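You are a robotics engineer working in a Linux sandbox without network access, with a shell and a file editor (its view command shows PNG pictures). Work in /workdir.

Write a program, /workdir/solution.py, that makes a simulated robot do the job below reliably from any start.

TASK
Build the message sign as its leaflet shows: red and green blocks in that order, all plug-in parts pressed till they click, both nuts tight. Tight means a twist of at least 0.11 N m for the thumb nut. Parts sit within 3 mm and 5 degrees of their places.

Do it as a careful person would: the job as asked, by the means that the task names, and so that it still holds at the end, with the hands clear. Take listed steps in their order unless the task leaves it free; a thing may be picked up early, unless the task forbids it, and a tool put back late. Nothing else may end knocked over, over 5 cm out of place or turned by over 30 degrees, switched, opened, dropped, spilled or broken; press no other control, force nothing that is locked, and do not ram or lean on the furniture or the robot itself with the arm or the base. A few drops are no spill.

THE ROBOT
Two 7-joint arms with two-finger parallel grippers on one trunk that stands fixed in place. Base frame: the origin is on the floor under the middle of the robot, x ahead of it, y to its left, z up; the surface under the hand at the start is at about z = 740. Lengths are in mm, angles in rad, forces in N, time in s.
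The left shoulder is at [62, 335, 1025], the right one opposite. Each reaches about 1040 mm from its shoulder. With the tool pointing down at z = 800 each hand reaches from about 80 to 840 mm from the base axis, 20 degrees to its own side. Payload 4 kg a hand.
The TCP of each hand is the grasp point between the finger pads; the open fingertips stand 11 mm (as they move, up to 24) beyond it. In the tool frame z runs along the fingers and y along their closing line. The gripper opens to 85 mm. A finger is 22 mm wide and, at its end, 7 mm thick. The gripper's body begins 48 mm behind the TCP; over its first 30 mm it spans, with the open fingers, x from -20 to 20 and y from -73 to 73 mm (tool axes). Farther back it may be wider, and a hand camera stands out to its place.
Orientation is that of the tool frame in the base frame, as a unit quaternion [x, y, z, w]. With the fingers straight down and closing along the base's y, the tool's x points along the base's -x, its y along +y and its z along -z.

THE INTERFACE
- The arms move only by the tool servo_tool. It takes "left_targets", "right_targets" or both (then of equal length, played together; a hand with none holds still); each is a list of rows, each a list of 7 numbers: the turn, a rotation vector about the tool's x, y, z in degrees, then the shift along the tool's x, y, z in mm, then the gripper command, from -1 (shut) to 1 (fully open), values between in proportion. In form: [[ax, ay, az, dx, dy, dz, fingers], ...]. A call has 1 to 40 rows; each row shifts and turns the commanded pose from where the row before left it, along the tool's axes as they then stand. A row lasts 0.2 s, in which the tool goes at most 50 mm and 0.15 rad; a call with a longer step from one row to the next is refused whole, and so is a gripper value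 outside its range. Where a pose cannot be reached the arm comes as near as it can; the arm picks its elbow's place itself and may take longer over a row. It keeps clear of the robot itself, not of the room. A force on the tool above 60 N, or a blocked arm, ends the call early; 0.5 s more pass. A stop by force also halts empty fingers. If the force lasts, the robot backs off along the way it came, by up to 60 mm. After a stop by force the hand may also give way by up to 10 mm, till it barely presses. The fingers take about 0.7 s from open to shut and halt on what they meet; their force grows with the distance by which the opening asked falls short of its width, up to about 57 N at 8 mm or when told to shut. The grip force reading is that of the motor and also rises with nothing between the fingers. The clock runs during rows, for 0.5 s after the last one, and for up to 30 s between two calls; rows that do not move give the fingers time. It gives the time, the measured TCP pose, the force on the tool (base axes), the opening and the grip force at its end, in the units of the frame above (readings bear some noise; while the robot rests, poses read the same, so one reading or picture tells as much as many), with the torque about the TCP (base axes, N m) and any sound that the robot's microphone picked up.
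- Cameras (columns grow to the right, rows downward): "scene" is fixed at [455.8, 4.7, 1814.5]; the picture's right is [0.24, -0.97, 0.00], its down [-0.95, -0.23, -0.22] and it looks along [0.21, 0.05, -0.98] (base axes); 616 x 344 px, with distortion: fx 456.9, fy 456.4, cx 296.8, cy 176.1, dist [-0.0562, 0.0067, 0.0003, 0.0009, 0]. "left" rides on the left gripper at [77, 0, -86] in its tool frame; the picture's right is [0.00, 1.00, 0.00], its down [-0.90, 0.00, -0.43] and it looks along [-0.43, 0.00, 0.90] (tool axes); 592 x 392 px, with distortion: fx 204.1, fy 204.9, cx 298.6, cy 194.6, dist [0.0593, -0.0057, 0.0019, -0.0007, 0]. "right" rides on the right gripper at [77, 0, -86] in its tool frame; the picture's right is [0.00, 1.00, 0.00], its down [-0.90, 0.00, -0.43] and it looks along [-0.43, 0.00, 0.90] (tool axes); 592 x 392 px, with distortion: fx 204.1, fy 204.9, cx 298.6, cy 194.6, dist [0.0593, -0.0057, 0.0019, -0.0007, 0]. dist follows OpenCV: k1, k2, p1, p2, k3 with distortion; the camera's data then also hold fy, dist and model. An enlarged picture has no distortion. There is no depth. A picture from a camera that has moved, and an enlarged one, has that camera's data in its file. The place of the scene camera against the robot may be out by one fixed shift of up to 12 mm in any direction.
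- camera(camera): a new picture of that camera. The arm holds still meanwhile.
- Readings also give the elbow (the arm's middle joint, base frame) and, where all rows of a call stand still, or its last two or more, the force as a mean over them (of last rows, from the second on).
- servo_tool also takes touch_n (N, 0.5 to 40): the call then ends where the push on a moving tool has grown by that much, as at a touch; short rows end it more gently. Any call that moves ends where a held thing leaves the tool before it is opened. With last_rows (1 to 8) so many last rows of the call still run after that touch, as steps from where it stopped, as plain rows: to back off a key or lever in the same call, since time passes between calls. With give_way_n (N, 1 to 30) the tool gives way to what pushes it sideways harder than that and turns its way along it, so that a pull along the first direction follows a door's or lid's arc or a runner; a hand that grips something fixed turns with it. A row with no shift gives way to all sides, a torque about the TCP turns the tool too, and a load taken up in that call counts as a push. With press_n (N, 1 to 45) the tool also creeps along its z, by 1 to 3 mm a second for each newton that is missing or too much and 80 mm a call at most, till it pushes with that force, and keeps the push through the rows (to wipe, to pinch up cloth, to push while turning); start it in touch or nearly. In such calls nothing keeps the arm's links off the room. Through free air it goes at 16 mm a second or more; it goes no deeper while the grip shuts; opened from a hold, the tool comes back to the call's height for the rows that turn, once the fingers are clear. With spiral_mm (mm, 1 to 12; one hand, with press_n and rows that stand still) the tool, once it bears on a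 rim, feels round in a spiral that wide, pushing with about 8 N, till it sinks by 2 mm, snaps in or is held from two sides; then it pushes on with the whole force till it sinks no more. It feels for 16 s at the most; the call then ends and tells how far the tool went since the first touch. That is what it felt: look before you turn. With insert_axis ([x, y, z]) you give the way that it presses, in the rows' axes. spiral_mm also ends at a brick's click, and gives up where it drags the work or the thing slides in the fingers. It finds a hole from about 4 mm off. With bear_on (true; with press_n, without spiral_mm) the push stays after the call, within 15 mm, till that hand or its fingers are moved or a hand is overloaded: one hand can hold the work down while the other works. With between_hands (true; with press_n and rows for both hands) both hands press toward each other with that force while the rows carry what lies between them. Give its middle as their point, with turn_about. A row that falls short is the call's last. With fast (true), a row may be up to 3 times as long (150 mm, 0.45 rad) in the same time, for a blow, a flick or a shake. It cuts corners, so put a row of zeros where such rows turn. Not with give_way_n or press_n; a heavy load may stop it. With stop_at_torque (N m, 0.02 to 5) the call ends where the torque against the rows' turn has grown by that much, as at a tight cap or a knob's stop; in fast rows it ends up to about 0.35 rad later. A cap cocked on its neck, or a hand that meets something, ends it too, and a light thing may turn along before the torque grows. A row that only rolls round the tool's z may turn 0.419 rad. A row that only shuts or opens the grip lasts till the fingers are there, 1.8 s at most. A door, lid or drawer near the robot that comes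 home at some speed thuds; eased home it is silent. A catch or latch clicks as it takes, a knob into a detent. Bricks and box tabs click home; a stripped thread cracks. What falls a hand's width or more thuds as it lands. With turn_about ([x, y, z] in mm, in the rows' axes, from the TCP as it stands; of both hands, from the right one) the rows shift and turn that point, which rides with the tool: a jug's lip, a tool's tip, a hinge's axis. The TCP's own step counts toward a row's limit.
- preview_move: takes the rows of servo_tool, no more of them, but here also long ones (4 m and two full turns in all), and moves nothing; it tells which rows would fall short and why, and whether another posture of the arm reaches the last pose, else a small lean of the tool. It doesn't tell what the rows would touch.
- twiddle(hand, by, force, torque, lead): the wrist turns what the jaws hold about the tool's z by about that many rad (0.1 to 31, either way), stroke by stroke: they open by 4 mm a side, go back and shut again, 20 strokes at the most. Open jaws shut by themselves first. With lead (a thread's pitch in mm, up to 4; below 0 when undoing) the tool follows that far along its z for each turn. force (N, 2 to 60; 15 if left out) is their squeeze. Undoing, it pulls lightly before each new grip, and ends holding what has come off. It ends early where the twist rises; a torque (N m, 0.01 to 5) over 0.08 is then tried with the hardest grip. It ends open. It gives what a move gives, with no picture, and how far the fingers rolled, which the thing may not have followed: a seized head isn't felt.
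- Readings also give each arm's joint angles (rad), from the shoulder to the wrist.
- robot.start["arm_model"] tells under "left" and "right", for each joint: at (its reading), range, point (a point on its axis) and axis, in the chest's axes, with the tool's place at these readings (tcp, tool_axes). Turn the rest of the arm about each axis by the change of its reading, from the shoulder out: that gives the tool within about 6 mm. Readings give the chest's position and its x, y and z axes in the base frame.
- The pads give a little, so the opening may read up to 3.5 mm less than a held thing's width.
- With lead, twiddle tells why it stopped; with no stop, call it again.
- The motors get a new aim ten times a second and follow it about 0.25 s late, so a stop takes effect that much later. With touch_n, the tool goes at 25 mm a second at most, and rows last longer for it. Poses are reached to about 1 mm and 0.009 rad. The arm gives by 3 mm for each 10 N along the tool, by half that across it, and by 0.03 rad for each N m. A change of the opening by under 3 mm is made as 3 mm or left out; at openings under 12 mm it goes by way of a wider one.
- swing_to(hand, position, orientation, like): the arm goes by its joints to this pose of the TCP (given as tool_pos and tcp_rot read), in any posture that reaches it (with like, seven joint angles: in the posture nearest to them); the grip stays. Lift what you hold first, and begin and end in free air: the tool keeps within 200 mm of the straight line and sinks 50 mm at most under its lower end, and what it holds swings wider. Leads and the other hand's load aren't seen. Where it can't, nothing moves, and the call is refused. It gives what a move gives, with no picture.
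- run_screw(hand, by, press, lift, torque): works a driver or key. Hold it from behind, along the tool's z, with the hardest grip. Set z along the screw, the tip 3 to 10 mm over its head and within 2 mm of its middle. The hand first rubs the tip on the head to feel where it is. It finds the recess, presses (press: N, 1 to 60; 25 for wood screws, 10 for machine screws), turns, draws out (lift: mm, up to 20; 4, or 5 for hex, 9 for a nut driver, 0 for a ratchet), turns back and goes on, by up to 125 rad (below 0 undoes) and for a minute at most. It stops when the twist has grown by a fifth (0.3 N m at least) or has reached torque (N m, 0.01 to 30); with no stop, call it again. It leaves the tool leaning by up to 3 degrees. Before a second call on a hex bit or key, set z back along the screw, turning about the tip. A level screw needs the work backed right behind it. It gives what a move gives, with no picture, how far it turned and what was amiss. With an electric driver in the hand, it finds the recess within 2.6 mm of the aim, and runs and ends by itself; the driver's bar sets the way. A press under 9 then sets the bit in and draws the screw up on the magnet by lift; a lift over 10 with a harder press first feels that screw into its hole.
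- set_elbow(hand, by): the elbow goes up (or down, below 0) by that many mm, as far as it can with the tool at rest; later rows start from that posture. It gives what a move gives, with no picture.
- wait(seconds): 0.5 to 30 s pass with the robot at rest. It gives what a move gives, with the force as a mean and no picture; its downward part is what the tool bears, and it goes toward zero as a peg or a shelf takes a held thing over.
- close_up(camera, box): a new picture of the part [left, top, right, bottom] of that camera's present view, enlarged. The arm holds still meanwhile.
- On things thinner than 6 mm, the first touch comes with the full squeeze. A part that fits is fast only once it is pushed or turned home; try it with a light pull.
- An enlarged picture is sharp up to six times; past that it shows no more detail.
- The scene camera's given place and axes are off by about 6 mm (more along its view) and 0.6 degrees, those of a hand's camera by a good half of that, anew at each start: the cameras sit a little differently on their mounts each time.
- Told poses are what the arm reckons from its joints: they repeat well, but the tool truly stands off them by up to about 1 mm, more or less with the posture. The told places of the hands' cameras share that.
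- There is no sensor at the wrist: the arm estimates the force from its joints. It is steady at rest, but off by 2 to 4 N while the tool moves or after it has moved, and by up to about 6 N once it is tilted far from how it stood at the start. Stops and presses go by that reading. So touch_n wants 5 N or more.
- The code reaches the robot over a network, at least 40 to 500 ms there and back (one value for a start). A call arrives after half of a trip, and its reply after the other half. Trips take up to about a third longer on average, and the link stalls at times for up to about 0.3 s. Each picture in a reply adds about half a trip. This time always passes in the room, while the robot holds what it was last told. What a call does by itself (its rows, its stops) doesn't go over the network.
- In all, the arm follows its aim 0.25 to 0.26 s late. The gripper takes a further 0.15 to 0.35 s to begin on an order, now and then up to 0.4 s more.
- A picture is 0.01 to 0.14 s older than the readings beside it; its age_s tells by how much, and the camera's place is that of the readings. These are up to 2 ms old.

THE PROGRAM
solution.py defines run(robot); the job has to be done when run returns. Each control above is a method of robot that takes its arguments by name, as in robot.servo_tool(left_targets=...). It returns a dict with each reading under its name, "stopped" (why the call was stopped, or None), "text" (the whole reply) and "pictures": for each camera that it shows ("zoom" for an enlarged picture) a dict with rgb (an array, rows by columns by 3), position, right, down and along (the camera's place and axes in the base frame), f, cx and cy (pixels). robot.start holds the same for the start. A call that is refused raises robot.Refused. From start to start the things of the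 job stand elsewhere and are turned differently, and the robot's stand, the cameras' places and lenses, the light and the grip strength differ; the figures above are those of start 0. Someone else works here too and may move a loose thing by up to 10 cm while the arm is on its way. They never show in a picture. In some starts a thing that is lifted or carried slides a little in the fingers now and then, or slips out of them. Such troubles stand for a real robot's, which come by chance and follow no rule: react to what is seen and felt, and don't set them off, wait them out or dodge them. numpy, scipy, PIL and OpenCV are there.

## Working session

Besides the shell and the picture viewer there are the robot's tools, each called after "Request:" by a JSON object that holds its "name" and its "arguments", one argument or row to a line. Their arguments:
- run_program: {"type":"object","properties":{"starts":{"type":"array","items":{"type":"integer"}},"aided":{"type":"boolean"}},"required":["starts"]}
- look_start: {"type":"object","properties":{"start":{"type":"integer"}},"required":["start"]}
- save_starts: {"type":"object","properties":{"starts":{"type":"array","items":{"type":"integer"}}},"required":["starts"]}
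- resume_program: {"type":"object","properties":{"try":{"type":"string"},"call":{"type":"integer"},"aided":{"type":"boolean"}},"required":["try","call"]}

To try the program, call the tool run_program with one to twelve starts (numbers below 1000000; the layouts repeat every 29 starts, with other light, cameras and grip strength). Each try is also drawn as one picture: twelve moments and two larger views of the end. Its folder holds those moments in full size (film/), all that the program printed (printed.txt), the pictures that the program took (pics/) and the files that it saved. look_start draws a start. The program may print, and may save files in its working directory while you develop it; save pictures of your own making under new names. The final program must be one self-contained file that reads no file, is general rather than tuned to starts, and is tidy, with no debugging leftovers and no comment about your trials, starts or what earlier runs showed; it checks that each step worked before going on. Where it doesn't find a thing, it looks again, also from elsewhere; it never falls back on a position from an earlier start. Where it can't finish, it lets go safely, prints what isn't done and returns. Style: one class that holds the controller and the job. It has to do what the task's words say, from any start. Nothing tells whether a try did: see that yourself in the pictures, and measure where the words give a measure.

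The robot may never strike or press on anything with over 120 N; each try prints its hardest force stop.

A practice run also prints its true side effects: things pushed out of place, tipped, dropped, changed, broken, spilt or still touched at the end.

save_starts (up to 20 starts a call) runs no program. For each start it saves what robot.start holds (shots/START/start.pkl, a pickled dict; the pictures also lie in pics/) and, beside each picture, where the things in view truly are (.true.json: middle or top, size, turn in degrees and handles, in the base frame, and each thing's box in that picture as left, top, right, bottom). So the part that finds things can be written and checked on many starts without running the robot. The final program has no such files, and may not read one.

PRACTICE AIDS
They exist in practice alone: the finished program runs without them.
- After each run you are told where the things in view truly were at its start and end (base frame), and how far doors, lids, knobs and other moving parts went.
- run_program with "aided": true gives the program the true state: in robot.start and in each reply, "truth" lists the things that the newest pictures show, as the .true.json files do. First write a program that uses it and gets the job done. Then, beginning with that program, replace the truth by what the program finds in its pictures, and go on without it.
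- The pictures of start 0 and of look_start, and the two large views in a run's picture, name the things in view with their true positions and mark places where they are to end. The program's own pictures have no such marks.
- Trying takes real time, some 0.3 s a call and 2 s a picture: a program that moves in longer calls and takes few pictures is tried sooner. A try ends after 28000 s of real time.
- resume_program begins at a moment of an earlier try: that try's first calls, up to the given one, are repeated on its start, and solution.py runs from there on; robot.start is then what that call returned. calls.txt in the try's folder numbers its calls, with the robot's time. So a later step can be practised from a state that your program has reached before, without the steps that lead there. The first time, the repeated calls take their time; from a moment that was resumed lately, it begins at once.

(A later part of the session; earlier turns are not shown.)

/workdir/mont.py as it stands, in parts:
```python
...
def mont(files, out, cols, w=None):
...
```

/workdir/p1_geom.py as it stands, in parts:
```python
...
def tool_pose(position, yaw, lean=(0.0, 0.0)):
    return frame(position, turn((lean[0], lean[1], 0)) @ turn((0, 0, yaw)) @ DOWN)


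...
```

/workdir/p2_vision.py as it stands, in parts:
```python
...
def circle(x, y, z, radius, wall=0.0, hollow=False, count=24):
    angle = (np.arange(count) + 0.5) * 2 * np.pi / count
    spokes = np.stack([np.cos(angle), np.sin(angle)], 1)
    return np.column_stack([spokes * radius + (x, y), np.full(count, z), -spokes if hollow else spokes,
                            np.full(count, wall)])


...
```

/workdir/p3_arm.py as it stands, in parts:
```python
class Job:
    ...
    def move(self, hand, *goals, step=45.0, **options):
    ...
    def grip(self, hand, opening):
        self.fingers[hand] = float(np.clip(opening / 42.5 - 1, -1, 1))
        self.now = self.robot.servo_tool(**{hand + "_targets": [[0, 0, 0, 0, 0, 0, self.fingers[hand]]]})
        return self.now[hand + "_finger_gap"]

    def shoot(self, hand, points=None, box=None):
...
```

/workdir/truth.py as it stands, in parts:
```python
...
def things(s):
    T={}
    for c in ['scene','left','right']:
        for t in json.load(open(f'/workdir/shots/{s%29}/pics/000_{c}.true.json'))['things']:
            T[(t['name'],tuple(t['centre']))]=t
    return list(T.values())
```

```bash
cd /workdir; cat p3_arm.py; cat off.py; cat truth.py; cat mont.py; cat ex5.py; ls runs; ls runs/005_start0/pics runs/007_start0/pics
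```

```text
class Job:
    def __init__(self, robot):
        self.robot = robot
        self.now = robot.start
        self.aim = {hand: self.measured(hand) for hand in HANDS}
        self.fingers = {hand: 1.0 for hand in HANDS}
        self.lens, self.mount, self.fix, self.shoulder, self.roll_sign = {}, {}, {}, {}, {}
        for hand in HANDS:
            picture = robot.start["pictures"][hand]
            self.lens[hand] = {key: picture.get(key) for key in ("f", "fy", "cx", "cy", "dist")}
            self.lens[hand]["size"] = picture["rgb"].shape[1::-1]
            self.mount[hand] = np.linalg.inv(self.aim[hand]) @ told_pose(picture)
            self.fix[hand] = np.eye(4)
            arm = robot.start["arm_model"][hand]
            shoulder, elbow, wrist = np.array(arm["point"])[[1, 3, 5]]
            self.shoulder[hand] = shoulder + robot.start["chest position"]
            self.roll_sign[hand] = np.sign(np.dot(arm["axis"][6], arm["tcp"] - wrist))
            self.arm_length = np.linalg.norm(elbow - shoulder) + np.linalg.norm(wrist - elbow)
            self.hand_length = np.linalg.norm(arm["tcp"] - wrist)

    def measured(self, hand):
        return frame(self.now[hand + "_tool_pos"], Rotation.from_quat(self.now[hand + "_tcp_rot"]).as_matrix())

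    def to_wrist(self, hand, pose):
        return pose[:3, 3] - self.hand_length * pose[:3, 2] - self.shoulder[hand]

    def bearing(self, hand, pose):
        x, y, _ = self.to_wrist(hand, pose)
        return np.degrees(np.arctan2(y, x))

    def winding(self, hand, pose):
        return wrap(180 + self.bearing(hand, pose) - yaw_and_lean(pose)[0])

    def slack(self, hand, pose):
        return self.arm_length - np.linalg.norm(self.to_wrist(hand, pose))

    def reaches(self, hand, pose, margin=12.0):
        return self.slack(hand, pose) >= margin and abs(self.winding(hand, pose)) <= 155

    def rows_to(self, hand, start, goal, step, roll=None):
        (yaw0, lean0), (yaw1, lean1) = yaw_and_lean(start), yaw_and_lean(goal)
        swing = wrap(yaw1 - yaw0)
        if roll is not None:
            swing += 360 * np.round((roll - swing) / 360)
        shift = goal[:3, 3] - start[:3, 3]
        count = int(max(np.linalg.norm(shift) / step, (abs(swing) + np.linalg.norm(lean1 - lean0)) / 8.0)) + 1
        rows, last = [], start
        for share in np.arange(1, count + 1) / count:
            pose = tool_pose(start[:3, 3] + share * shift, yaw0 + share * swing, lean0 + share * (lean1 - lean0))
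            change = np.linalg.inv(last) @ pose
            spin, slide = np.round(turn_of(change[:3, :3]), 1), np.round(change[:3, 3], 1)
            rows.append([*spin.tolist(), *slide.tolist(), self.fingers[hand]])
            last = last @ frame(slide, turn(spin))
        return rows, last

    def move(self, hand, *goals, step=45.0, **options):
        rows, last = [], self.aim[hand]
        wound = np.degrees(self.now[hand + "_joint angles"][6]) * self.roll_sign[hand]
        for goal in goals:
            roll = None
            if abs(wrap(yaw_and_lean(goal)[0] - yaw_and_lean(last)[0])) > 12 or np.linalg.norm(goal[:3, 3] - last[:3, 3]) > 150:
                roll = wound - self.winding(hand, goal) + self.bearing(hand, goal) - self.bearing(hand, last)
                wound = self.winding(hand, goal)
            more, last = self.rows_to(hand, last, goal, step, roll)
            rows += more
        for first in range(0, len(rows), 40):
            self.now = self.robot.servo_tool(**{hand + "_targets": rows[first:first + 40]}, **options)
            if self.now["stopped"]:
                break
        self.aim[hand] = last
        off = np.linalg.inv(last) @ self.measured(hand)
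        if self.now["stopped"] or np.linalg.norm(off[:3, 3]) > 4 or np.linalg.norm(turn_of(off[:3, :3])) > 1.5:
            print('SHORT', hand, self.now['stopped'], off[:3,3].round(1), turn_of(off[:3,:3]).round(1))
            self.aim[hand] = self.measured(hand)
            return False
        return True

    def grip(self, hand, opening):
        self.fingers[hand] = float(np.clip(opening / 42.5 - 1, -1, 1))
        self.now = self.robot.servo_tool(**{hand + "_targets": [[0, 0, 0, 0, 0, 0, self.fingers[hand]]]})
        return self.now[hand + "_finger_gap"]

    def shoot(self, hand, points=None, box=None):
        width, height = self.lens[hand]["size"]
        if points is not None:
            pixels = project(dict(self.lens[hand], pose=self.measured(hand) @ self.mount[hand] @ self.fix[hand]), points)
            box = [*pixels.min(0), *pixels.max(0)]
        if box is None:
            picture = self.robot.camera(camera=hand)["pictures"][hand]
        else:
            box = np.clip(box, 0, [width, height] * 2)
            picture = self.robot.close_up(camera=hand, box=[int(round(side)) for side in box])["pictures"]["zoom"]
        told = told_pose(picture)
        return dict(picture, told=told, pose=told @ self.fix[hand], tool=told @ np.linalg.inv(self.mount[hand]))

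    def viewpoint(self, hand, point, distance, yaw, lean=(0, 0), tilt=0.0):
        pose = tool_pose((0, 0, 0), yaw, lean)
        sight = pose[:3, :3] @ turn((0, -tilt, 0)) @ UP
        return shifted(pose, np.asarray(point, float) - distance * sight - (pose @ self.mount[hand])[:3, 3])


exec(open('/workdir/p1_geom.py').read()+open('/workdir/p2_vision.py').read())
import glob,json,time
from dev import load,grid as gridim,edges as edges1d
from mont import mont
np.set_printoptions(suppress=True,precision=2,linewidth=170)
def view(f,fix=np.eye(4)):
    p=load(f); p['told']=told_pose(p); p['pose']=p['told']@fix; return p
def show(p): return np.r_[p[:3,3],yaw_and_lean(p@frame((0,0,0),DOWN))[0],yaw_and_lean(p@frame((0,0,0),DOWN))[1]]
def draw(v,part,pose):
    im=np.ascontiguousarray(v['rgb'][:,:,::-1]).copy()
    l,n=silhouette(v,part,pose)
    for x,y in project(v,apply(pose,l)):
        if 0<=x<im.shape[1]-1 and 0<=y<im.shape[0]-1: im[int(round(y)),int(round(x))]=(255,0,255)
    return im
def ortho(v,pose,w,h,res):
    X=np.arange(-w/2,w/2+1e-6,res);Y=np.arange(h/2,-h/2-1e-6,-res)
    P=apply(pose,np.dstack([*np.meshgrid(X,Y),np.zeros((len(Y),len(X)))]))
    return sample(v,v['rgb'],P)[0]
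import json,numpy as np
def things(s):
    T={}
    for c in ['scene','left','right']:
        for t in json.load(open(f'/workdir/shots/{s%29}/pics/000_{c}.true.json'))['things']:
            T[(t['name'],tuple(t['centre']))]=t
    return list(T.values())
import cv2, numpy as np, sys
def mont(files, out, cols, w=None):
    ims=[cv2.imread(f) if isinstance(f,str) else f for f in files]
    if w: ims=[cv2.resize(i,(w,int(i.shape[0]*w/i.shape[1])),interpolation=cv2.INTER_AREA if w<i.shape[1] else cv2.INTER_CUBIC) for i in ims]
    H=max(i.shape[0] for i in ims); W=max(i.shape[1] for i in ims)
    rows=(len(ims)+cols-1)//cols
    M=np.zeros((rows*H,cols*W,3),np.uint8)
    for k,i in enumerate(ims):
        M[k//cols*H:k//cols*H+i.shape[0],k%cols*W:k%cols*W+i.shape[1]]=i
    cv2.imwrite(out,M)
if __name__=='__main__':
    mont(sys.argv[4:],sys.argv[1],int(sys.argv[2]),int(sys.argv[3]) or None)
def run(robot):
    j=Job(robot)
    def st(h): print(h,j.measured(h)[:3,3],j.now[h+'_joint angles'],j.now[h+'_elbow'],round(j.winding(h,j.aim[h])),j.now['clock'])
    j.move('right',tool_pose([450,-560,1010],90)); st('right')
    for h,ys,yaw in(('left',(373,113),-90),('right',(7,-253,-513),90)):
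        for y in ys:
            j.move(h,tool_pose([600,y,1000],yaw)); st(h); j.shoot(h,box=[70,0,526,300])
        if h=='left':
            j.move(h,tool_pose([600,113,1000],-90,(0,-20))); j.shoot(h,box=[0,40,280,226])
            j.move(h,tool_pose([450,500,1010],-90)); st(h)
002_start1
004_start0
005_start0
006_start0
007_start0
008_start0
008_start1
008_start10
008_start11
008_start2
008_start3
008_start4
008_start5
008_start6
008_start7
008_start8
008_start9
runs/005_start0/pics:
000_left.json
000_left.png
000_right.json
000_right.png
000_scene.json
000_scene.png
003_left.json
003_left.png
005_zoom.json
005_zoom.png
007_left.json
007_left.png
008_zoom.json
008_zoom.png
011_left.json
011_left.png
012_zoom.json
012_zoom.png
014_left.json
014_left.png
015_zoom.json
015_zoom.png
018_left.json
018_left.png
019_zoom.json
019_zoom.png
022_left.json
022_left.png
023_zoom.json
023_zoom.png
025_left.json
025_left.png
026_zoom.json
026_zoom.png
029_left.json
029_left.png
030_zoom.json
030_zoom.png
033_left.json
033_left.png
034_zoom.json
034_zoom.png
036_left.json
036_left.png
037_zoom.json
037_zoom.png
040_left.json
040_left.png
041_zoom.json
041_zoom.png
043_left.json
043_left.png
044_zoom.json
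044_zoom.png
048_right.json
048_right.png
049_zoom.json
049_zoom.png
052_right.json
052_right.png
053_zoom.json
053_zoom.png
055_right.json
055_right.png
056_zoom.json
056_zoom.png
059_right.json
059_right.png
060_zoom.json
060_zoom.png
063_right.json
063_right.png
064_zoom.json
064_zoom.png
067_right.json
067_right.png
068_zoom.json
068_zoom.png
070_right.json
070_right.png
071_zoom.json
071_zoom.png
074_right.json
074_right.png
075_zoom.json
075_zoom.png
078_right.json
078_right.png
079_zoom.json
079_zoom.png
081_right.json
081_right.png
082_zoom.json
082_zoom.png
085_right.json
085_right.png
086_zoom.json
086_zoom.png
088_right.json
088_right.png
089_zoom.json
089_zoom.png

runs/007_start0/pics:
000_left.json
000_left.png
000_right.json
000_right.png
000_scene.json
000_scene.png
004_zoom.json
004_zoom.png
006_zoom.json
006_zoom.png
009_zoom.json
009_zoom.png
011_zoom.json
011_zoom.png
014_zoom.json
014_zoom.png
016_zoom.json
016_zoom.png
019_zoom.json
019_zoom.png
021_zoom.json
021_zoom.png
024_zoom.json
024_zoom.png
026_zoom.json
026_zoom.png
029_zoom.json
029_zoom.png
031_zoom.json
031_zoom.png
034_zoom.json
034_zoom.png
036_zoom.json
036_zoom.png
038_zoom.json
038_zoom.png
041_zoom.json
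041_zoom.png
043_zoom.json
043_zoom.png
046_zoom.json
046_zoom.png
048_zoom.json
048_zoom.png
051_zoom.json
051_zoom.png
117_left.json
117_left.png
121_left.json
121_left.png
123_zoom.json
123_zoom.png
126_zoom.json
126_zoom.png
131_zoom.json
131_zoom.png
133_zoom.json
133_zoom.png
136_zoom.json
136_zoom.png
138_zoom.json
138_zoom.png
```

```bash
cd /workdir; python3 mont.py tmp/m.png 6 220 runs/005_start0/pics/*zoom.png; python3 -c "
from truth import things
for t in things(0): print(t)
" | cut -c1-260; cat dev.py
```

```text
{'name': 'sign back plate', 'centre': [665.0, -13.0, 764.0], 'size': [344.0, 58.0, 48.0], 'yaw': -83.0, 'tilt': 0, 'foot_top_z': [740.0, 788.0], 'box': [259, 216, 410, 253]}
{'name': 'driver board', 'centre': [503.0, 236.0, 758.0], 'size': [332.0, 44.0, 8.0], 'yaw': -92.0, 'tilt': 0, 'foot_top_z': [754.0, 762.0], 'box': [378, 155, 566, 183]}
{'name': 'sign surround', 'centre': [488.0, -163.0, 752.0], 'size': [344.0, 58.0, 24.0], 'yaw': -90.0, 'tilt': 0, 'foot_top_z': [740.0, 764.0], 'box': [168, 145, 353, 178]}
{'name': 'sign window', 'centre': [791.0, 254.0, 755.0], 'size': [344.0, 58.0, 3.0], 'yaw': -100.0, 'tilt': 0, 'foot_top_z': [754.0, 757.0], 'box': [364, 263, 508, 297]}
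{'name': 'sign bezel', 'centre': [784.0, -171.0, 756.0], 'size': [344.0, 58.0, 5.0], 'yaw': -90.0, 'tilt': 0, 'foot_top_z': [754.0, 759.0], 'box': [223, 265, 336, 284]}
{'name': 'green dot matrix block', 'centre': [595.0, 409.0, 747.0], 'size': [38.0, 38.0, 14.0], 'yaw': 109.0, 'tilt': 0, 'foot_top_z': [740.0, 754.0], 'box': [522, 199, 551, 222]}
{'name': 'red dot matrix block', 'centre': [676.0, 381.0, 747.0], 'size': [38.0, 38.0, 14.0], 'yaw': -37.0, 'tilt': 0, 'foot_top_z': [740.0, 754.0], 'box': [489, 230, 520, 252]}
{'name': 'red dot matrix block', 'centre': [570.0, -224.0, 747.0], 'size': [38.0, 38.0, 14.0], 'yaw': -148.0, 'tilt': 0, 'foot_top_z': [740.0, 754.0], 'box': [225, 187, 251, 210]}
{'name': 'green dot matrix block', 'centre': [603.0, -322.0, 747.0], 'size': [38.0, 38.0, 14.0], 'yaw': -35.0, 'tilt': 0, 'foot_top_z': [740.0, 754.0], 'box': [183, 200, 208, 222]}
{'name': 'red dot matrix block', 'centre': [600.0, 216.0, 747.0], 'size': [38.0, 38.0, 14.0], 'yaw': -115.0, 'tilt': 0, 'foot_top_z': [740.0, 754.0], 'box': [425, 200, 453, 222]}
{'name': 'red dot matrix block', 'centre': [631.0, 282.0, 747.0], 'size': [38.0, 38.0, 14.0], 'yaw': -91.0, 'tilt': 0, 'foot_top_z': [740.0, 754.0], 'box': [452, 215, 480, 232]}
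{'name': 'controller card', 'centre': [543.0, -418.0, 747.0], 'size': [20.0, 38.0, 14.0], 'yaw': 74.0, 'tilt': 0, 'foot_top_z': [740.0, 754.0], 'box': [135, 176, 149, 195]}
{'name': 'buzzer', 'centre': [548.0, -4.0, 748.0], 'size': [18.0, 18.0, 15.0], 'yaw': 95.0, 'tilt': 0, 'foot_top_z': [740.0, 755.0], 'box': [336, 184, 345, 194]}
{'name': 'thumb nut', 'centre': [854.0, -69.0, 747.0], 'size': [22.0, 22.0, 15.0], 'yaw': 180.0, 'tilt': 0, 'foot_top_z': [740.0, 755.0], 'box': [303, 285, 311, 295]}
{'name': 'thumb nut', 'centre': [692.0, -428.0, 747.0], 'size': [22.0, 22.0, 15.0], 'yaw': -108.0, 'tilt': 0, 'foot_top_z': [740.0, 755.0], 'box': [151, 239, 165, 249]}
{'name': 'parts rest', 'centre': [503.0, 236.0, 747.0], 'size': [220.0, 72.0, 14.0], 'yaw': -92.0, 'tilt': 0, 'foot_top_z': [740.0, 754.0], 'box': [401, 146, 537, 188]}
import numpy as np, cv2, json, glob, os
from scipy.spatial.transform import Rotation as Rot
from scipy.optimize import least_squares
def load(path):
    p=json.load(open(path.replace('.png','.json')))
    for k in ('position','right','down','along','dist'):
        if k in p: p[k]=np.array(p[k],float)
    p['rgb']=cv2.imread(path)[:,:,::-1].copy(); p['path']=path
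    return p
class Cam:
    def __init__(s,p,fix=np.zeros(6)):
        s.p=p; R=np.stack([p['right'],p['down'],p['along']],1); u,_,v=np.linalg.svd(R); s.R0=u@v
        s.set(fix); s.rgb=p['rgb']
    def set(s,fix):
        s.R=s.R0@Rot.from_rotvec(np.radians(fix[3:6])).as_matrix(); s.c=s.p['position']+s.R0@fix[:3]; return s
    def proj(s,P):
        p=s.p; d=(np.asarray(P,float)-s.c)@s.R; x=d[...,0]/d[...,2]; y=d[...,1]/d[...,2]
        if p.get('dist') is not None:
            k1,k2,p1,p2,k3=p['dist']; r2=x*x+y*y; g=1+r2*(k1+r2*(k2+r2*k3))
            x,y=x*g+2*p1*x*y+p2*(r2+2*x*x), y*g+p1*(r2+2*y*y)+2*p2*x*y
        return np.stack([p['cx']+p['f']*x,p['cy']+p.get('fy',p['f'])*y],-1)
    def ortho(s,c,yaw,w,h,res):
        a=np.radians(yaw);u=np.array([np.cos(a),np.sin(a),0]);v=np.array([-np.sin(a),np.cos(a),0])
        X=np.arange(-w/2,w/2+1e-6,res);Y=np.arange(h/2,-h/2-1e-6,-res)
        P=np.array(c,float)+X[None,:,None]*u+Y[:,None,None]*v
        m=s.proj(P).astype(np.float32)
        return cv2.remap(s.rgb,m[...,0],m[...,1],cv2.INTER_CUBIC),P
def grid(im,w,h,res,step=5,x0=0):
    im=np.ascontiguousarray(im[:,:,::-1]).copy()
    for x in np.arange(np.ceil((x0-w/2)/step)*step,x0+w/2,step):
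        u=int(round((x-x0+w/2)/res)); cv2.line(im,(u,0),(u,8),(255,0,255),1); cv2.line(im,(u,im.shape[0]//2-4),(u,im.shape[0]//2+4),(255,0,255),1)
        if x%10==0: cv2.putText(im,str(int(x)),(u-12,20),0,0.4,(255,0,255))
    for y in np.arange(np.ceil(-h/2/step)*step,h/2,step):
        v=int(round((h/2-y)/res)); cv2.line(im,(0,v),(8,v),(255,0,255),1); cv2.putText(im,str(int(y)),(10,v+4),0,0.4,(255,0,255))
    return im
def edges(prof,xs,thr=6):
    from scipy.ndimage import gaussian_filter1d
    g=gaussian_filter1d(prof.astype(float),1.5,order=1); a=np.abs(g); out=[]
    for i in range(2,len(a)-2):
        if a[i]>thr/3 and a[i]>=a[i-1] and a[i]>a[i+1]:
            d=(a[i-1]-a[i+1])/(2*(a[i-1]-2*a[i]+a[i+1])); out.append((round(float(xs[i]+d*(xs[1]-xs[0])),2),int(g[i]*3)))
    return out
```

View /workdir/tmp/m.png

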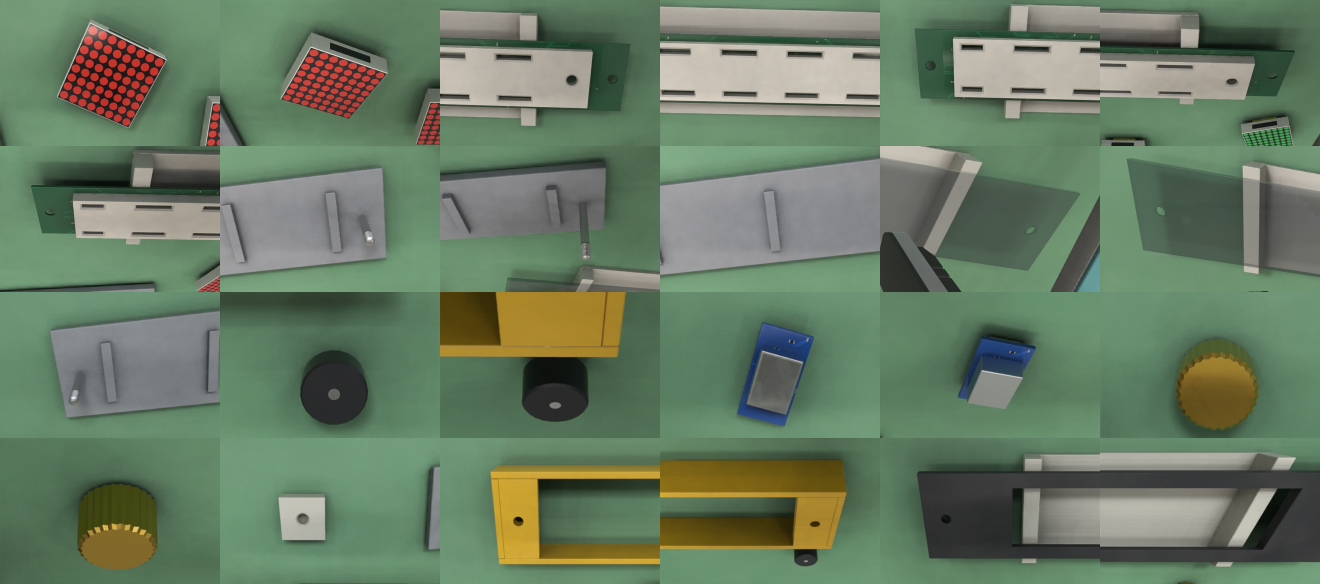

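View /workdir/start0/pics/000_scene.png

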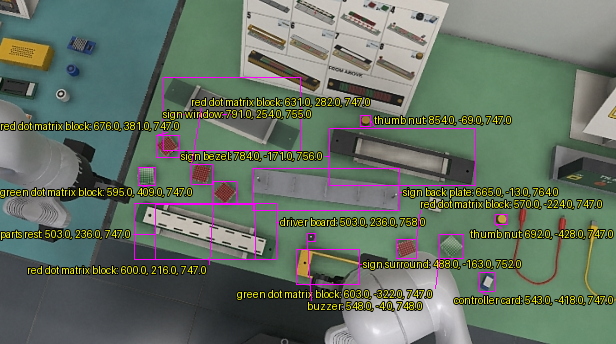

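```bash
cd /workdir; P=runs/005_start0/pics; python3 mont.py tmp/m.png 2 0 $P/053_zoom.png $P/056_zoom.png $P/060_zoom.png $P/064_zoom.png $P/068_zoom.png $P/071_zoom.png; cat ex3.py | head -70
```

```text
def run(robot):
    b=C(robot)
    h='left'
    def look(h,P,rad,d=170,yaw=0,pitch=0,dirn=(-0.30,0,0.954)):
        R=Rz(yaw)@Ry(pitch)@DOWN
        P=np.array(P,float)
        p=P-d*(R@np.array(dirn))-R@np.array([77,0,-86.])
        b.go(h,p,R); print(b.last[h+'_joint angles'])
        return b.zoom(h,P,rad)
    b.go('right',[450,-400,1065],DOWN)
    P=[600,216,754]
    for yaw,d,pitch in((0,170,0),(-90,170,0),(-180,170,0),(-180,330,0),(-90,330,0),(0,330,0),(60,170,0),(0,200,-25),(-90,200,-25),(-180,200,-25)):
        look(h,P,35,d=d,yaw=yaw+0.01,pitch=pitch)
    b.go(h,[600,130,830],Rz(-90)@DOWN)
    print('small steps')
    p=np.array([600,130,830.]); R=Rz(-90)@DOWN
    for ax in range(3):
        for k in (0.3,0.3,0.3,0.3,-0.3,-0.3,-0.3,-0.3):
            p=p.copy(); p[ax]+=k; b.go(h,p,R)
    for k in (0.15,0.15,0.15,0.15,-0.15,-0.15,-0.15,-0.15):
        R=Rz(k)@R; b.go(h,p,R); z=robot.camera(camera=h)['pictures'][h]; print(np.degrees(np.arctan2(z['right'][1],z['right'][0])),z['position'])
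    print('touch')
    R=DOWN
    for w in (85,60,44,38,22,15,0):
        b.go(h,[580,110,800],R); b.grip_to(h,w); b.go(h,[580,110,772],R)
        b.go(h,[580,110,745],R,step=1.5,touch_n=5); print(b.last['text'] if w==85 else '', b.pose(h)[0]); 
        b.last=robot.wait(seconds=0.5); print(b.pose(h)[0],b.last[h+'_ft_force'])
        b.cmd[h]=(b.pose(h)[0],R)
    b.go(h,[580,110,850],R)
```

View /workdir/tmp/m.png

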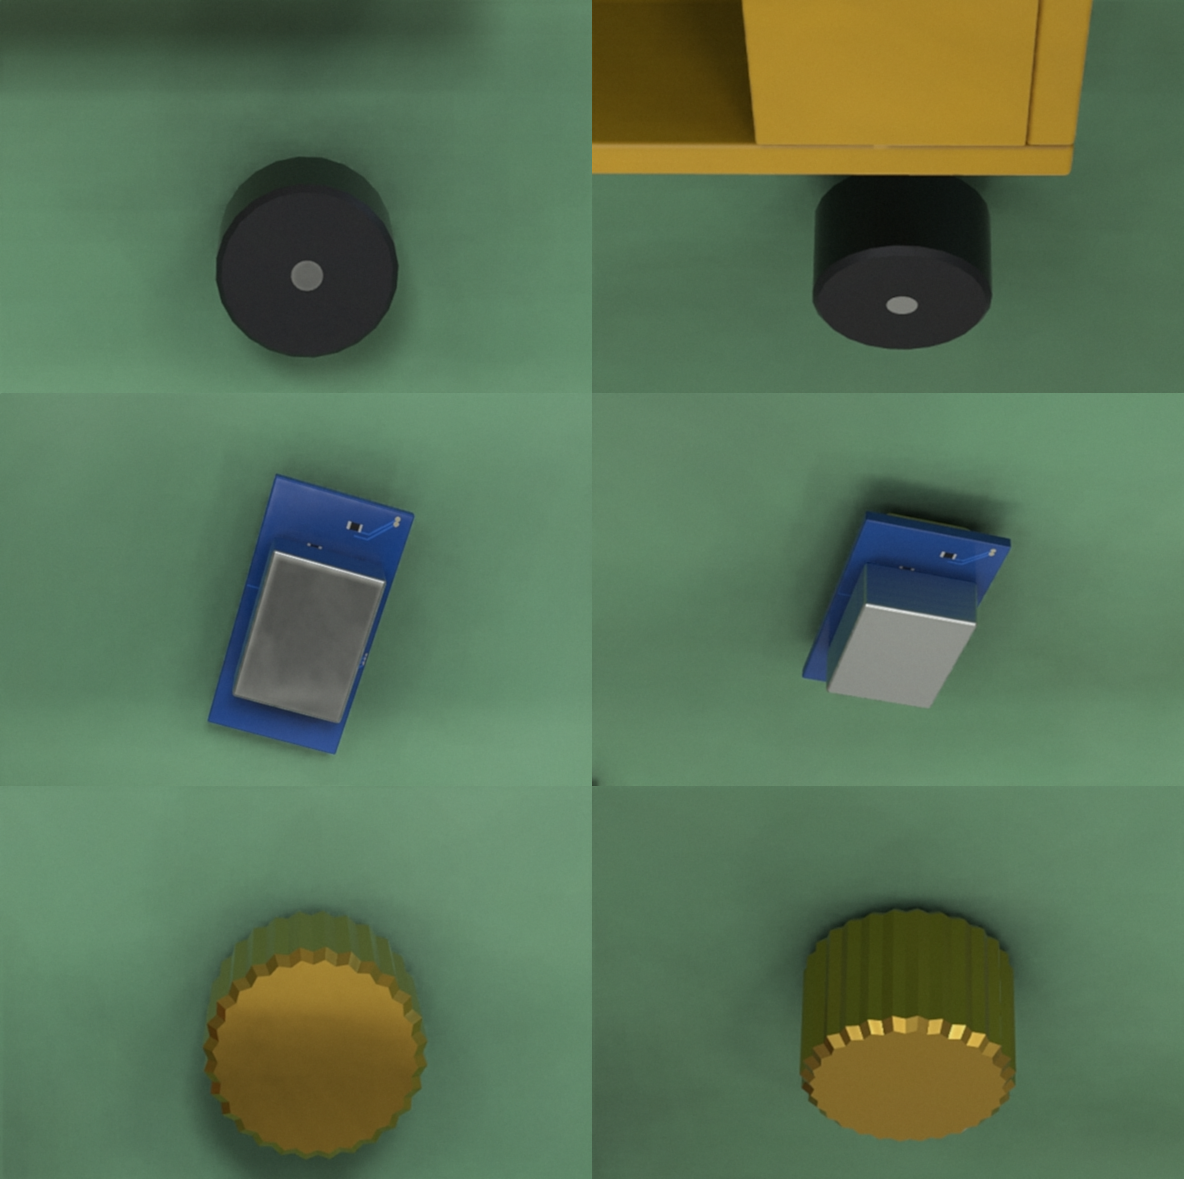

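```bash
cd /workdir; cat > build.sh <<'E'
#!/bin/bash
cat p1_geom.py p2_vision.py p3_arm.py "$@" > solution.py; python3 -m py_compile solution.py
E
chmod +x build.sh
cat > ex6.py <<'E'
def run(robot):
    np.set_printoptions(suppress=True,precision=1,linewidth=170)
    j=Job(robot)
    j.move('right',tool_pose([450,-500,1010],90))
    h='left'
    j.grip(h,0)
    j.move(h,tool_pose([565,131,850],-90),tool_pose([565,131,768],-90))
    j.move(h,tool_pose([535,131,768],-90),step=4,touch_n=15); print(j.now['text'])
    j.move(h,tool_pose([565,131,768],-90),tool_pose([565,131,850],-90))
    j.shoot(h)
    j.grip(h,75)
    j.move(h,tool_pose([665,-13,850],-83),tool_pose([665,-13,761.5],-83))
    print(j.grip(h,0))
    j.move(h,tool_pose([665,-13,790],-83),tool_pose([640,-70,790],-90))
    j.shoot(h)
    j.move(h,tool_pose([640,-70,762],-90),step=10)
    j.grip(h,75)
    j.move(h,tool_pose([640,-70,900],-90))
    j.shoot(h)
E
./build.sh ex6.py; python3 -c "
from truth import things
for s in range(29): print(s,[(t['name'][:6],t['centre'][:2]) for t in things(s) if t['name'] not in ('red dot matrix block','green dot matrix block','thumb nut','buzzer','controller card') and not t['name'].startswith(('sign','driver'))])
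" | head -12
```

```text
0 [('parts ', [503.0, 236.0])]
1 [('parts ', [415.0, 173.0])]
2 [('parts ', [466.0, 205.0])]
3 [('parts ', [501.0, 181.0])]
4 [('buzzer', [690.0, -420.0])]
5 [('parts ', [444.0, 245.0])]
6 [('parts ', [423.0, 68.0])]
7 [('parts ', [520.0, 204.0])]
8 [('parts ', [507.0, 94.0])]
9 [('parts ', [480.0, 102.0])]
10 [('parts ', [580.0, 126.0])]
11 [('parts ', [678.0, -315.0])]
```

Request:
{"name": "run_program", "arguments": {
  "starts": [0],
  "aided": true
}}

```text
start 0: the program ran to its end; ended at 32 s after 15 calls; force stops 0; side effects: none; picture: runs/009_start0/film.png
truly, at the start (base frame, mm): sign back plate middle [665.0, -13.0, 764.0], turned -83.0 degrees; driver board middle [503.0, 236.0, 758.0], turned -92.0 degrees; sign surround middle [488.0, -163.0, 752.0], turned -90.0 degrees; sign window middle [791.0, 254.0, 755.0], turned -100.0 degrees; sign bezel middle [784.0, -171.0, 756.0], turned -90.0 degrees; green dot matrix block middle [595.0, 409.0, 747.0], turned 109.0 degrees; red dot matrix block middle [676.0, 381.0, 747.0], turned -37.0 degrees; red dot matrix block middle [570.0, -224.0, 747.0], turned -148.0 degrees; green dot matrix block middle [603.0, -322.0, 747.0], turned -35.0 degrees; red dot matrix block middle [600.0, 216.0, 747.0], turned -115.0 degrees; red dot matrix block middle [631.0, 282.0, 747.0], turned -91.0 degrees; controller card middle [543.0, -418.0, 747.0], turned 74.0 degrees; buzzer middle [548.0, -4.0, 748.0], turned 95.0 degrees; thumb nut middle [854.0, -69.0, 747.0], turned 180.0 degrees; thumb nut middle [692.0, -428.0, 747.0], turned -108.0 degrees; parts rest middle [503.0, 236.0, 747.0], turned -92.0 degrees
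truly, at the end (base frame, mm): sign back plate middle [640.0, -70.0, 764.0], turned -90.0 degrees; driver board middle [497.0, 238.0, 758.0], turned -95.0 degrees; sign surround middle [488.0, -163.0, 752.0], turned -90.0 degrees; sign window middle [791.0, 254.0, 755.0], turned -100.0 degrees; sign bezel middle [784.0, -171.0, 756.0], turned -90.0 degrees; green dot matrix block middle [595.0, 409.0, 747.0], turned 109.0 degrees; red dot matrix block middle [676.0, 381.0, 747.0], turned -37.0 degrees; red dot matrix block middle [570.0, -224.0, 747.0], turned -148.0 degrees; green dot matrix block middle [603.0, -322.0, 747.0], turned -35.0 degrees; red dot matrix block middle [600.0, 216.0, 747.0], turned -115.0 degrees; red dot matrix block middle [631.0, 282.0, 747.0], turned -91.0 degrees; controller card middle [543.0, -418.0, 747.0], turned 74.0 degrees; buzzer middle [548.0, -4.0, 748.0], turned 95.0 degrees; thumb nut middle [854.0, -69.0, 747.0], turned 180.0 degrees; thumb nut middle [692.0, -428.0, 747.0], turned -108.0 degrees; parts rest middle [784.0, -171.0, 747.0], turned -90.0 degrees
clock: 16.1
left_tool_pos: [535.8, 131.3, 769.4]
left_tcp_rot: [0.708, 0.706, 0.001, 0.001]
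left_ft_force: [2.4, -0.3, 1.9]
left_torque: [0.21, -0.02, -0.03]
left_finger_gap: 0.0
left_grasp_force: 45.6
left_joint angles: [0.49, 0.815, 0.161, 1.604, -0.173, 0.735, -1.82]
left_elbow: [333.0, 190.1, 1313.1]
right_tool_pos: [450.2, -499.9, 1010.2]
right_tcp_rot: [-0.706, 0.708, 0.001, 0.001]
right_ft_force: [1.0, 0.8, 0.4]
right_torque: [-0.17, 0.03, -0.02]
right_finger_gap: 85.1
right_grasp_force: 0.0
right_joint angles: [0.024, 0.339, 0.607, 1.618, -0.204, 1.248, -0.951]
right_elbow: [204.1, -333.0, 1420.0]
left joints allow a turn about the tool's z of: [5.934, -1.92]
chest position: [-0.1, -0.1, 1024.9]
chest axes: [[1.0, 0.0, 0.0], [0.0, 1.0, 0.0], [0.0, 0.0, 1.0]]
58.0
```

```bash
cd /workdir; cat > tmp/lay.py <<'E'
import sys; sys.path.insert(0,'/workdir')
from truth import things
import numpy as np, cv2
from mont import mont
S={'l':np.array([62,335.]),'r':np.array([62,-335.])}
ims=[]
for s in range(29):
    T=things(s); d={t['name']:t for t in T}
    p=d['sign back plate']; c=np.array(p['centre'][:2]); a=np.radians(p['yaw']%180); u=np.array([np.cos(a),np.sin(a)])
    D=lambda h,x: np.linalg.norm(c+u*x-S[h])
    need=max(D('l',65),D('r',-65),*[min(D('l',x),D('r',x)) for x in (158,-158,19,-19,58,-58,96,-96)])
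    print(s,c,p['yaw'],round(need),'board yaw',d['driver board']['yaw'], 'win',d['sign window']['centre'][:2],d['sign window']['yaw'],'bez',d['sign bezel']['centre'][:2],d['sign bezel']['yaw'],len(T))
    if need>712:
        im=np.full((330,560,3),255,np.uint8)
        for t in T:
            r=((( 500-t['centre'][1])/2,(980-t['centre'][0])/2),(t['size'][1]/2,t['size'][0]/2),-t['yaw'])
            cv2.fillPoly(im,[cv2.boxPoints(r).astype(np.int32)],(0,0,255) if 'plate' in t['name'] else (120,120,120))
        for h in S: cv2.circle(im,(int((500-S[h][1])/2),int((980-62)/2)),359,(255,0,0))
        cv2.putText(im,str(s),(5,25),0,0.8,(0,0,0),2); ims.append(im)
mont(ims,'/workdir/tmp/m.png',3,430)
E
python3 tmp/lay.py
```

```text
0 [665. -13.] -83.0 685 board yaw -92.0 win [791.0, 254.0] -100.0 bez [784.0, -171.0] -90.0 16
1 [591. -10.] 91.0 621 board yaw -89.0 win [689.0, 183.0] -88.0 bez [697.0, -195.0] -84.0 16
2 [644.   0.] -90.0 662 board yaw -96.0 win [728.0, 175.0] -90.0 bez [732.0, -195.0] -91.0 16
3 [679. -19.] -93.0 703 board yaw -89.0 win [778.0, 190.0] -90.0 bez [777.0, -215.0] -89.0 16
4 [ 649. -109.] -81.0 691 board yaw -87.0 win [805.0, 104.0] -82.0 bez [796.0, -359.0] -81.0 16
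5 [570.  77.] -88.0 617 board yaw -89.0 win [719.0, 249.0] -94.0 bez [733.0, -135.0] -87.0 16
6 [ 538. -100.] -85.0 599 board yaw -81.0 win [748.0, 109.0] -94.0 bez [678.0, -285.0] -88.0 16
7 [653.  20.] 80.0 676 board yaw -92.0 win [808.0, 233.0] -79.0 bez [778.0, -165.0] -90.0 16
8 [614. -93.] -90.0 661 board yaw -94.0 win [784.0, 50.0] -83.0 bez [776.0, -351.0] -94.0 16
9 [ 600. -137.] -90.0 675 board yaw -96.0 win [728.0, 75.0] -90.0 bez [735.0, -287.0] -90.0 16
10 [740. -92.] -90.0 769 board yaw -101.0 win [828.0, 125.0] -90.0 bez [828.0, -265.0] -90.0 16
11 [ 530. -132.] -87.0 614 board yaw -90.0 win [688.0, 55.0] -95.0 bez [678.0, -315.0] -90.0 16
12 [665.  76.] -98.0 688 board yaw -99.0 win [828.0, 267.0] -87.0 bez [776.0, -105.0] -88.0 16
13 [517. -39.] -92.0 556 board yaw -91.0 win [698.0, 131.0] -96.0 bez [696.0, -276.0] -92.0 16
14 [644.  21.] -97.0 668 board yaw -93.0 win [796.0, 247.0] -89.0 bez [782.0, -139.0] -96.0 16
15 [714. -36.] -93.0 726 board yaw -88.0 win [862.0, 208.0] -90.0 bez [862.0, -235.0] -89.0 16
16 [618. -91.] -86.0 659 board yaw -92.0 win [721.0, 109.0] -93.0 bez [762.0, -254.0] -86.0 16
17 [572.  37.] -91.0 600 board yaw -93.0 win [753.0, 267.0] -97.0 bez [713.0, -186.0] -93.0 16
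18 [611.  70.] -87.0 649 board yaw -89.0 win [734.0, 259.0] -90.0 bez [728.0, -149.0] -87.0 16
19 [572. -95.] -94.0 631 board yaw -94.0 win [677.0, 162.0] -87.0 bez [683.0, -246.0] -89.0 16
20 [597. -29.] -83.0 624 board yaw -90.0 win [776.0, 181.0] -94.0 bez [724.0, -190.0] -92.0 16
21 [697. -49.] -90.0 714 board yaw -103.0 win [812.0, 150.0] -91.0 bez [824.0, -228.0] -90.0 16
22 [727. -59.] -90.0 744 board yaw -91.0 win [870.0, 136.0] -80.0 bez [884.0, -253.0] -86.0 16
23 [ 611. -123.] -89.0 674 board yaw -96.0 win [771.0, 33.0] -91.0 bez [714.0, -333.0] -87.0 16
24 [633.  30.] -87.0 657 board yaw -88.0 win [819.0, 233.0] -79.0 bez [778.0, -165.0] -90.0 16
25 [672. -50.] -94.0 696 board yaw -101.0 win [778.0, 175.0] -90.0 bez [779.0, -198.0] -91.0 16
26 [705.  19.] -90.0 725 board yaw -93.0 win [849.0, 250.0] -85.0 bez [844.0, -161.0] -86.0 16
27 [667.  99.] -82.0 717 board yaw -90.0 win [782.0, 277.0] -88.0 bez [817.0, -121.0] -92.0 16
28 [739. 103.] -91.0 772 board yaw -99.0 win [836.0, 305.0] -94.0 bez [837.0, -138.0] -92.0 16
```

View /workdir/tmp/m.png

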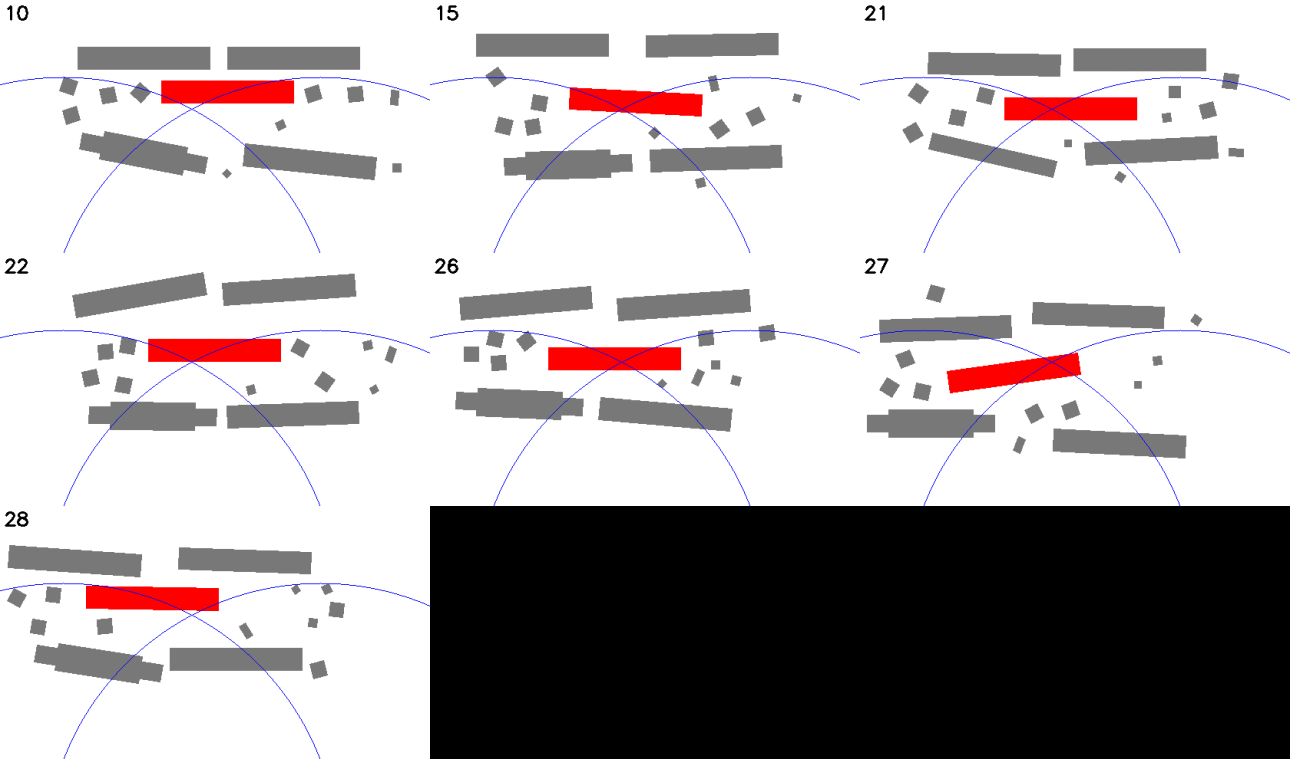

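```bash
cd /workdir; python3 -c "
from truth import things
print({(t['name'],tuple(t['foot_top_z']),tuple(t['size']),t['tilt']) for s in range(29) for t in things(s)})
"; python3 mont.py tmp/m.png 2 0 runs/007_start0/pics/121_left.png runs/009_start0/pics/*_left.png; ls runs/009_start0/pics runs/004_start0/pics
```

```text
{('sign window', (754.0, 757.0), (344.0, 58.0, 3.0), 0), ('driver board', (754.0, 762.0), (332.0, 44.0, 8.0), 0), ('parts rest', (740.0, 754.0), (220.0, 72.0, 14.0), 0), ('thumb nut', (740.0, 755.0), (22.0, 22.0, 15.0), 0), ('buzzer', (740.0, 755.0), (18.0, 18.0, 15.0), 0), ('controller card', (740.0, 754.0), (20.0, 38.0, 14.0), 0), ('buzzer holder', (740.0, 750.0), (30.0, 30.0, 10.0), 0), ('green dot matrix block', (740.0, 754.0), (38.0, 38.0, 14.0), 0), ('red dot matrix block', (740.0, 754.0), (38.0, 38.0, 14.0), 0), ('sign back plate', (740.0, 788.0), (344.0, 58.0, 48.0), 0), ('sign surround', (740.0, 764.0), (344.0, 58.0, 24.0), 0), ('sign bezel', (754.0, 759.0), (344.0, 58.0, 5.0), 0)}
runs/004_start0/pics:
000_left.json
000_left.png
000_right.json
000_right.png
000_scene.json
000_scene.png
002_zoom.json
002_zoom.png
003_zoom.json
003_zoom.png
004_zoom.json
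004_zoom.png
005_zoom.json
005_zoom.png
008_left.json
008_left.png
009_zoom.json
009_zoom.png
010_zoom.json
010_zoom.png
011_zoom.json
011_zoom.png
012_zoom.json
012_zoom.png
013_zoom.json
013_zoom.png
014_zoom.json
014_zoom.png
015_zoom.json
015_zoom.png

runs/009_start0/pics:
000_left.json
000_left.png
000_right.json
000_right.png
000_scene.json
000_scene.png
008_left.json
008_left.png
015_left.json
015_left.png
020_left.json
020_left.png
```

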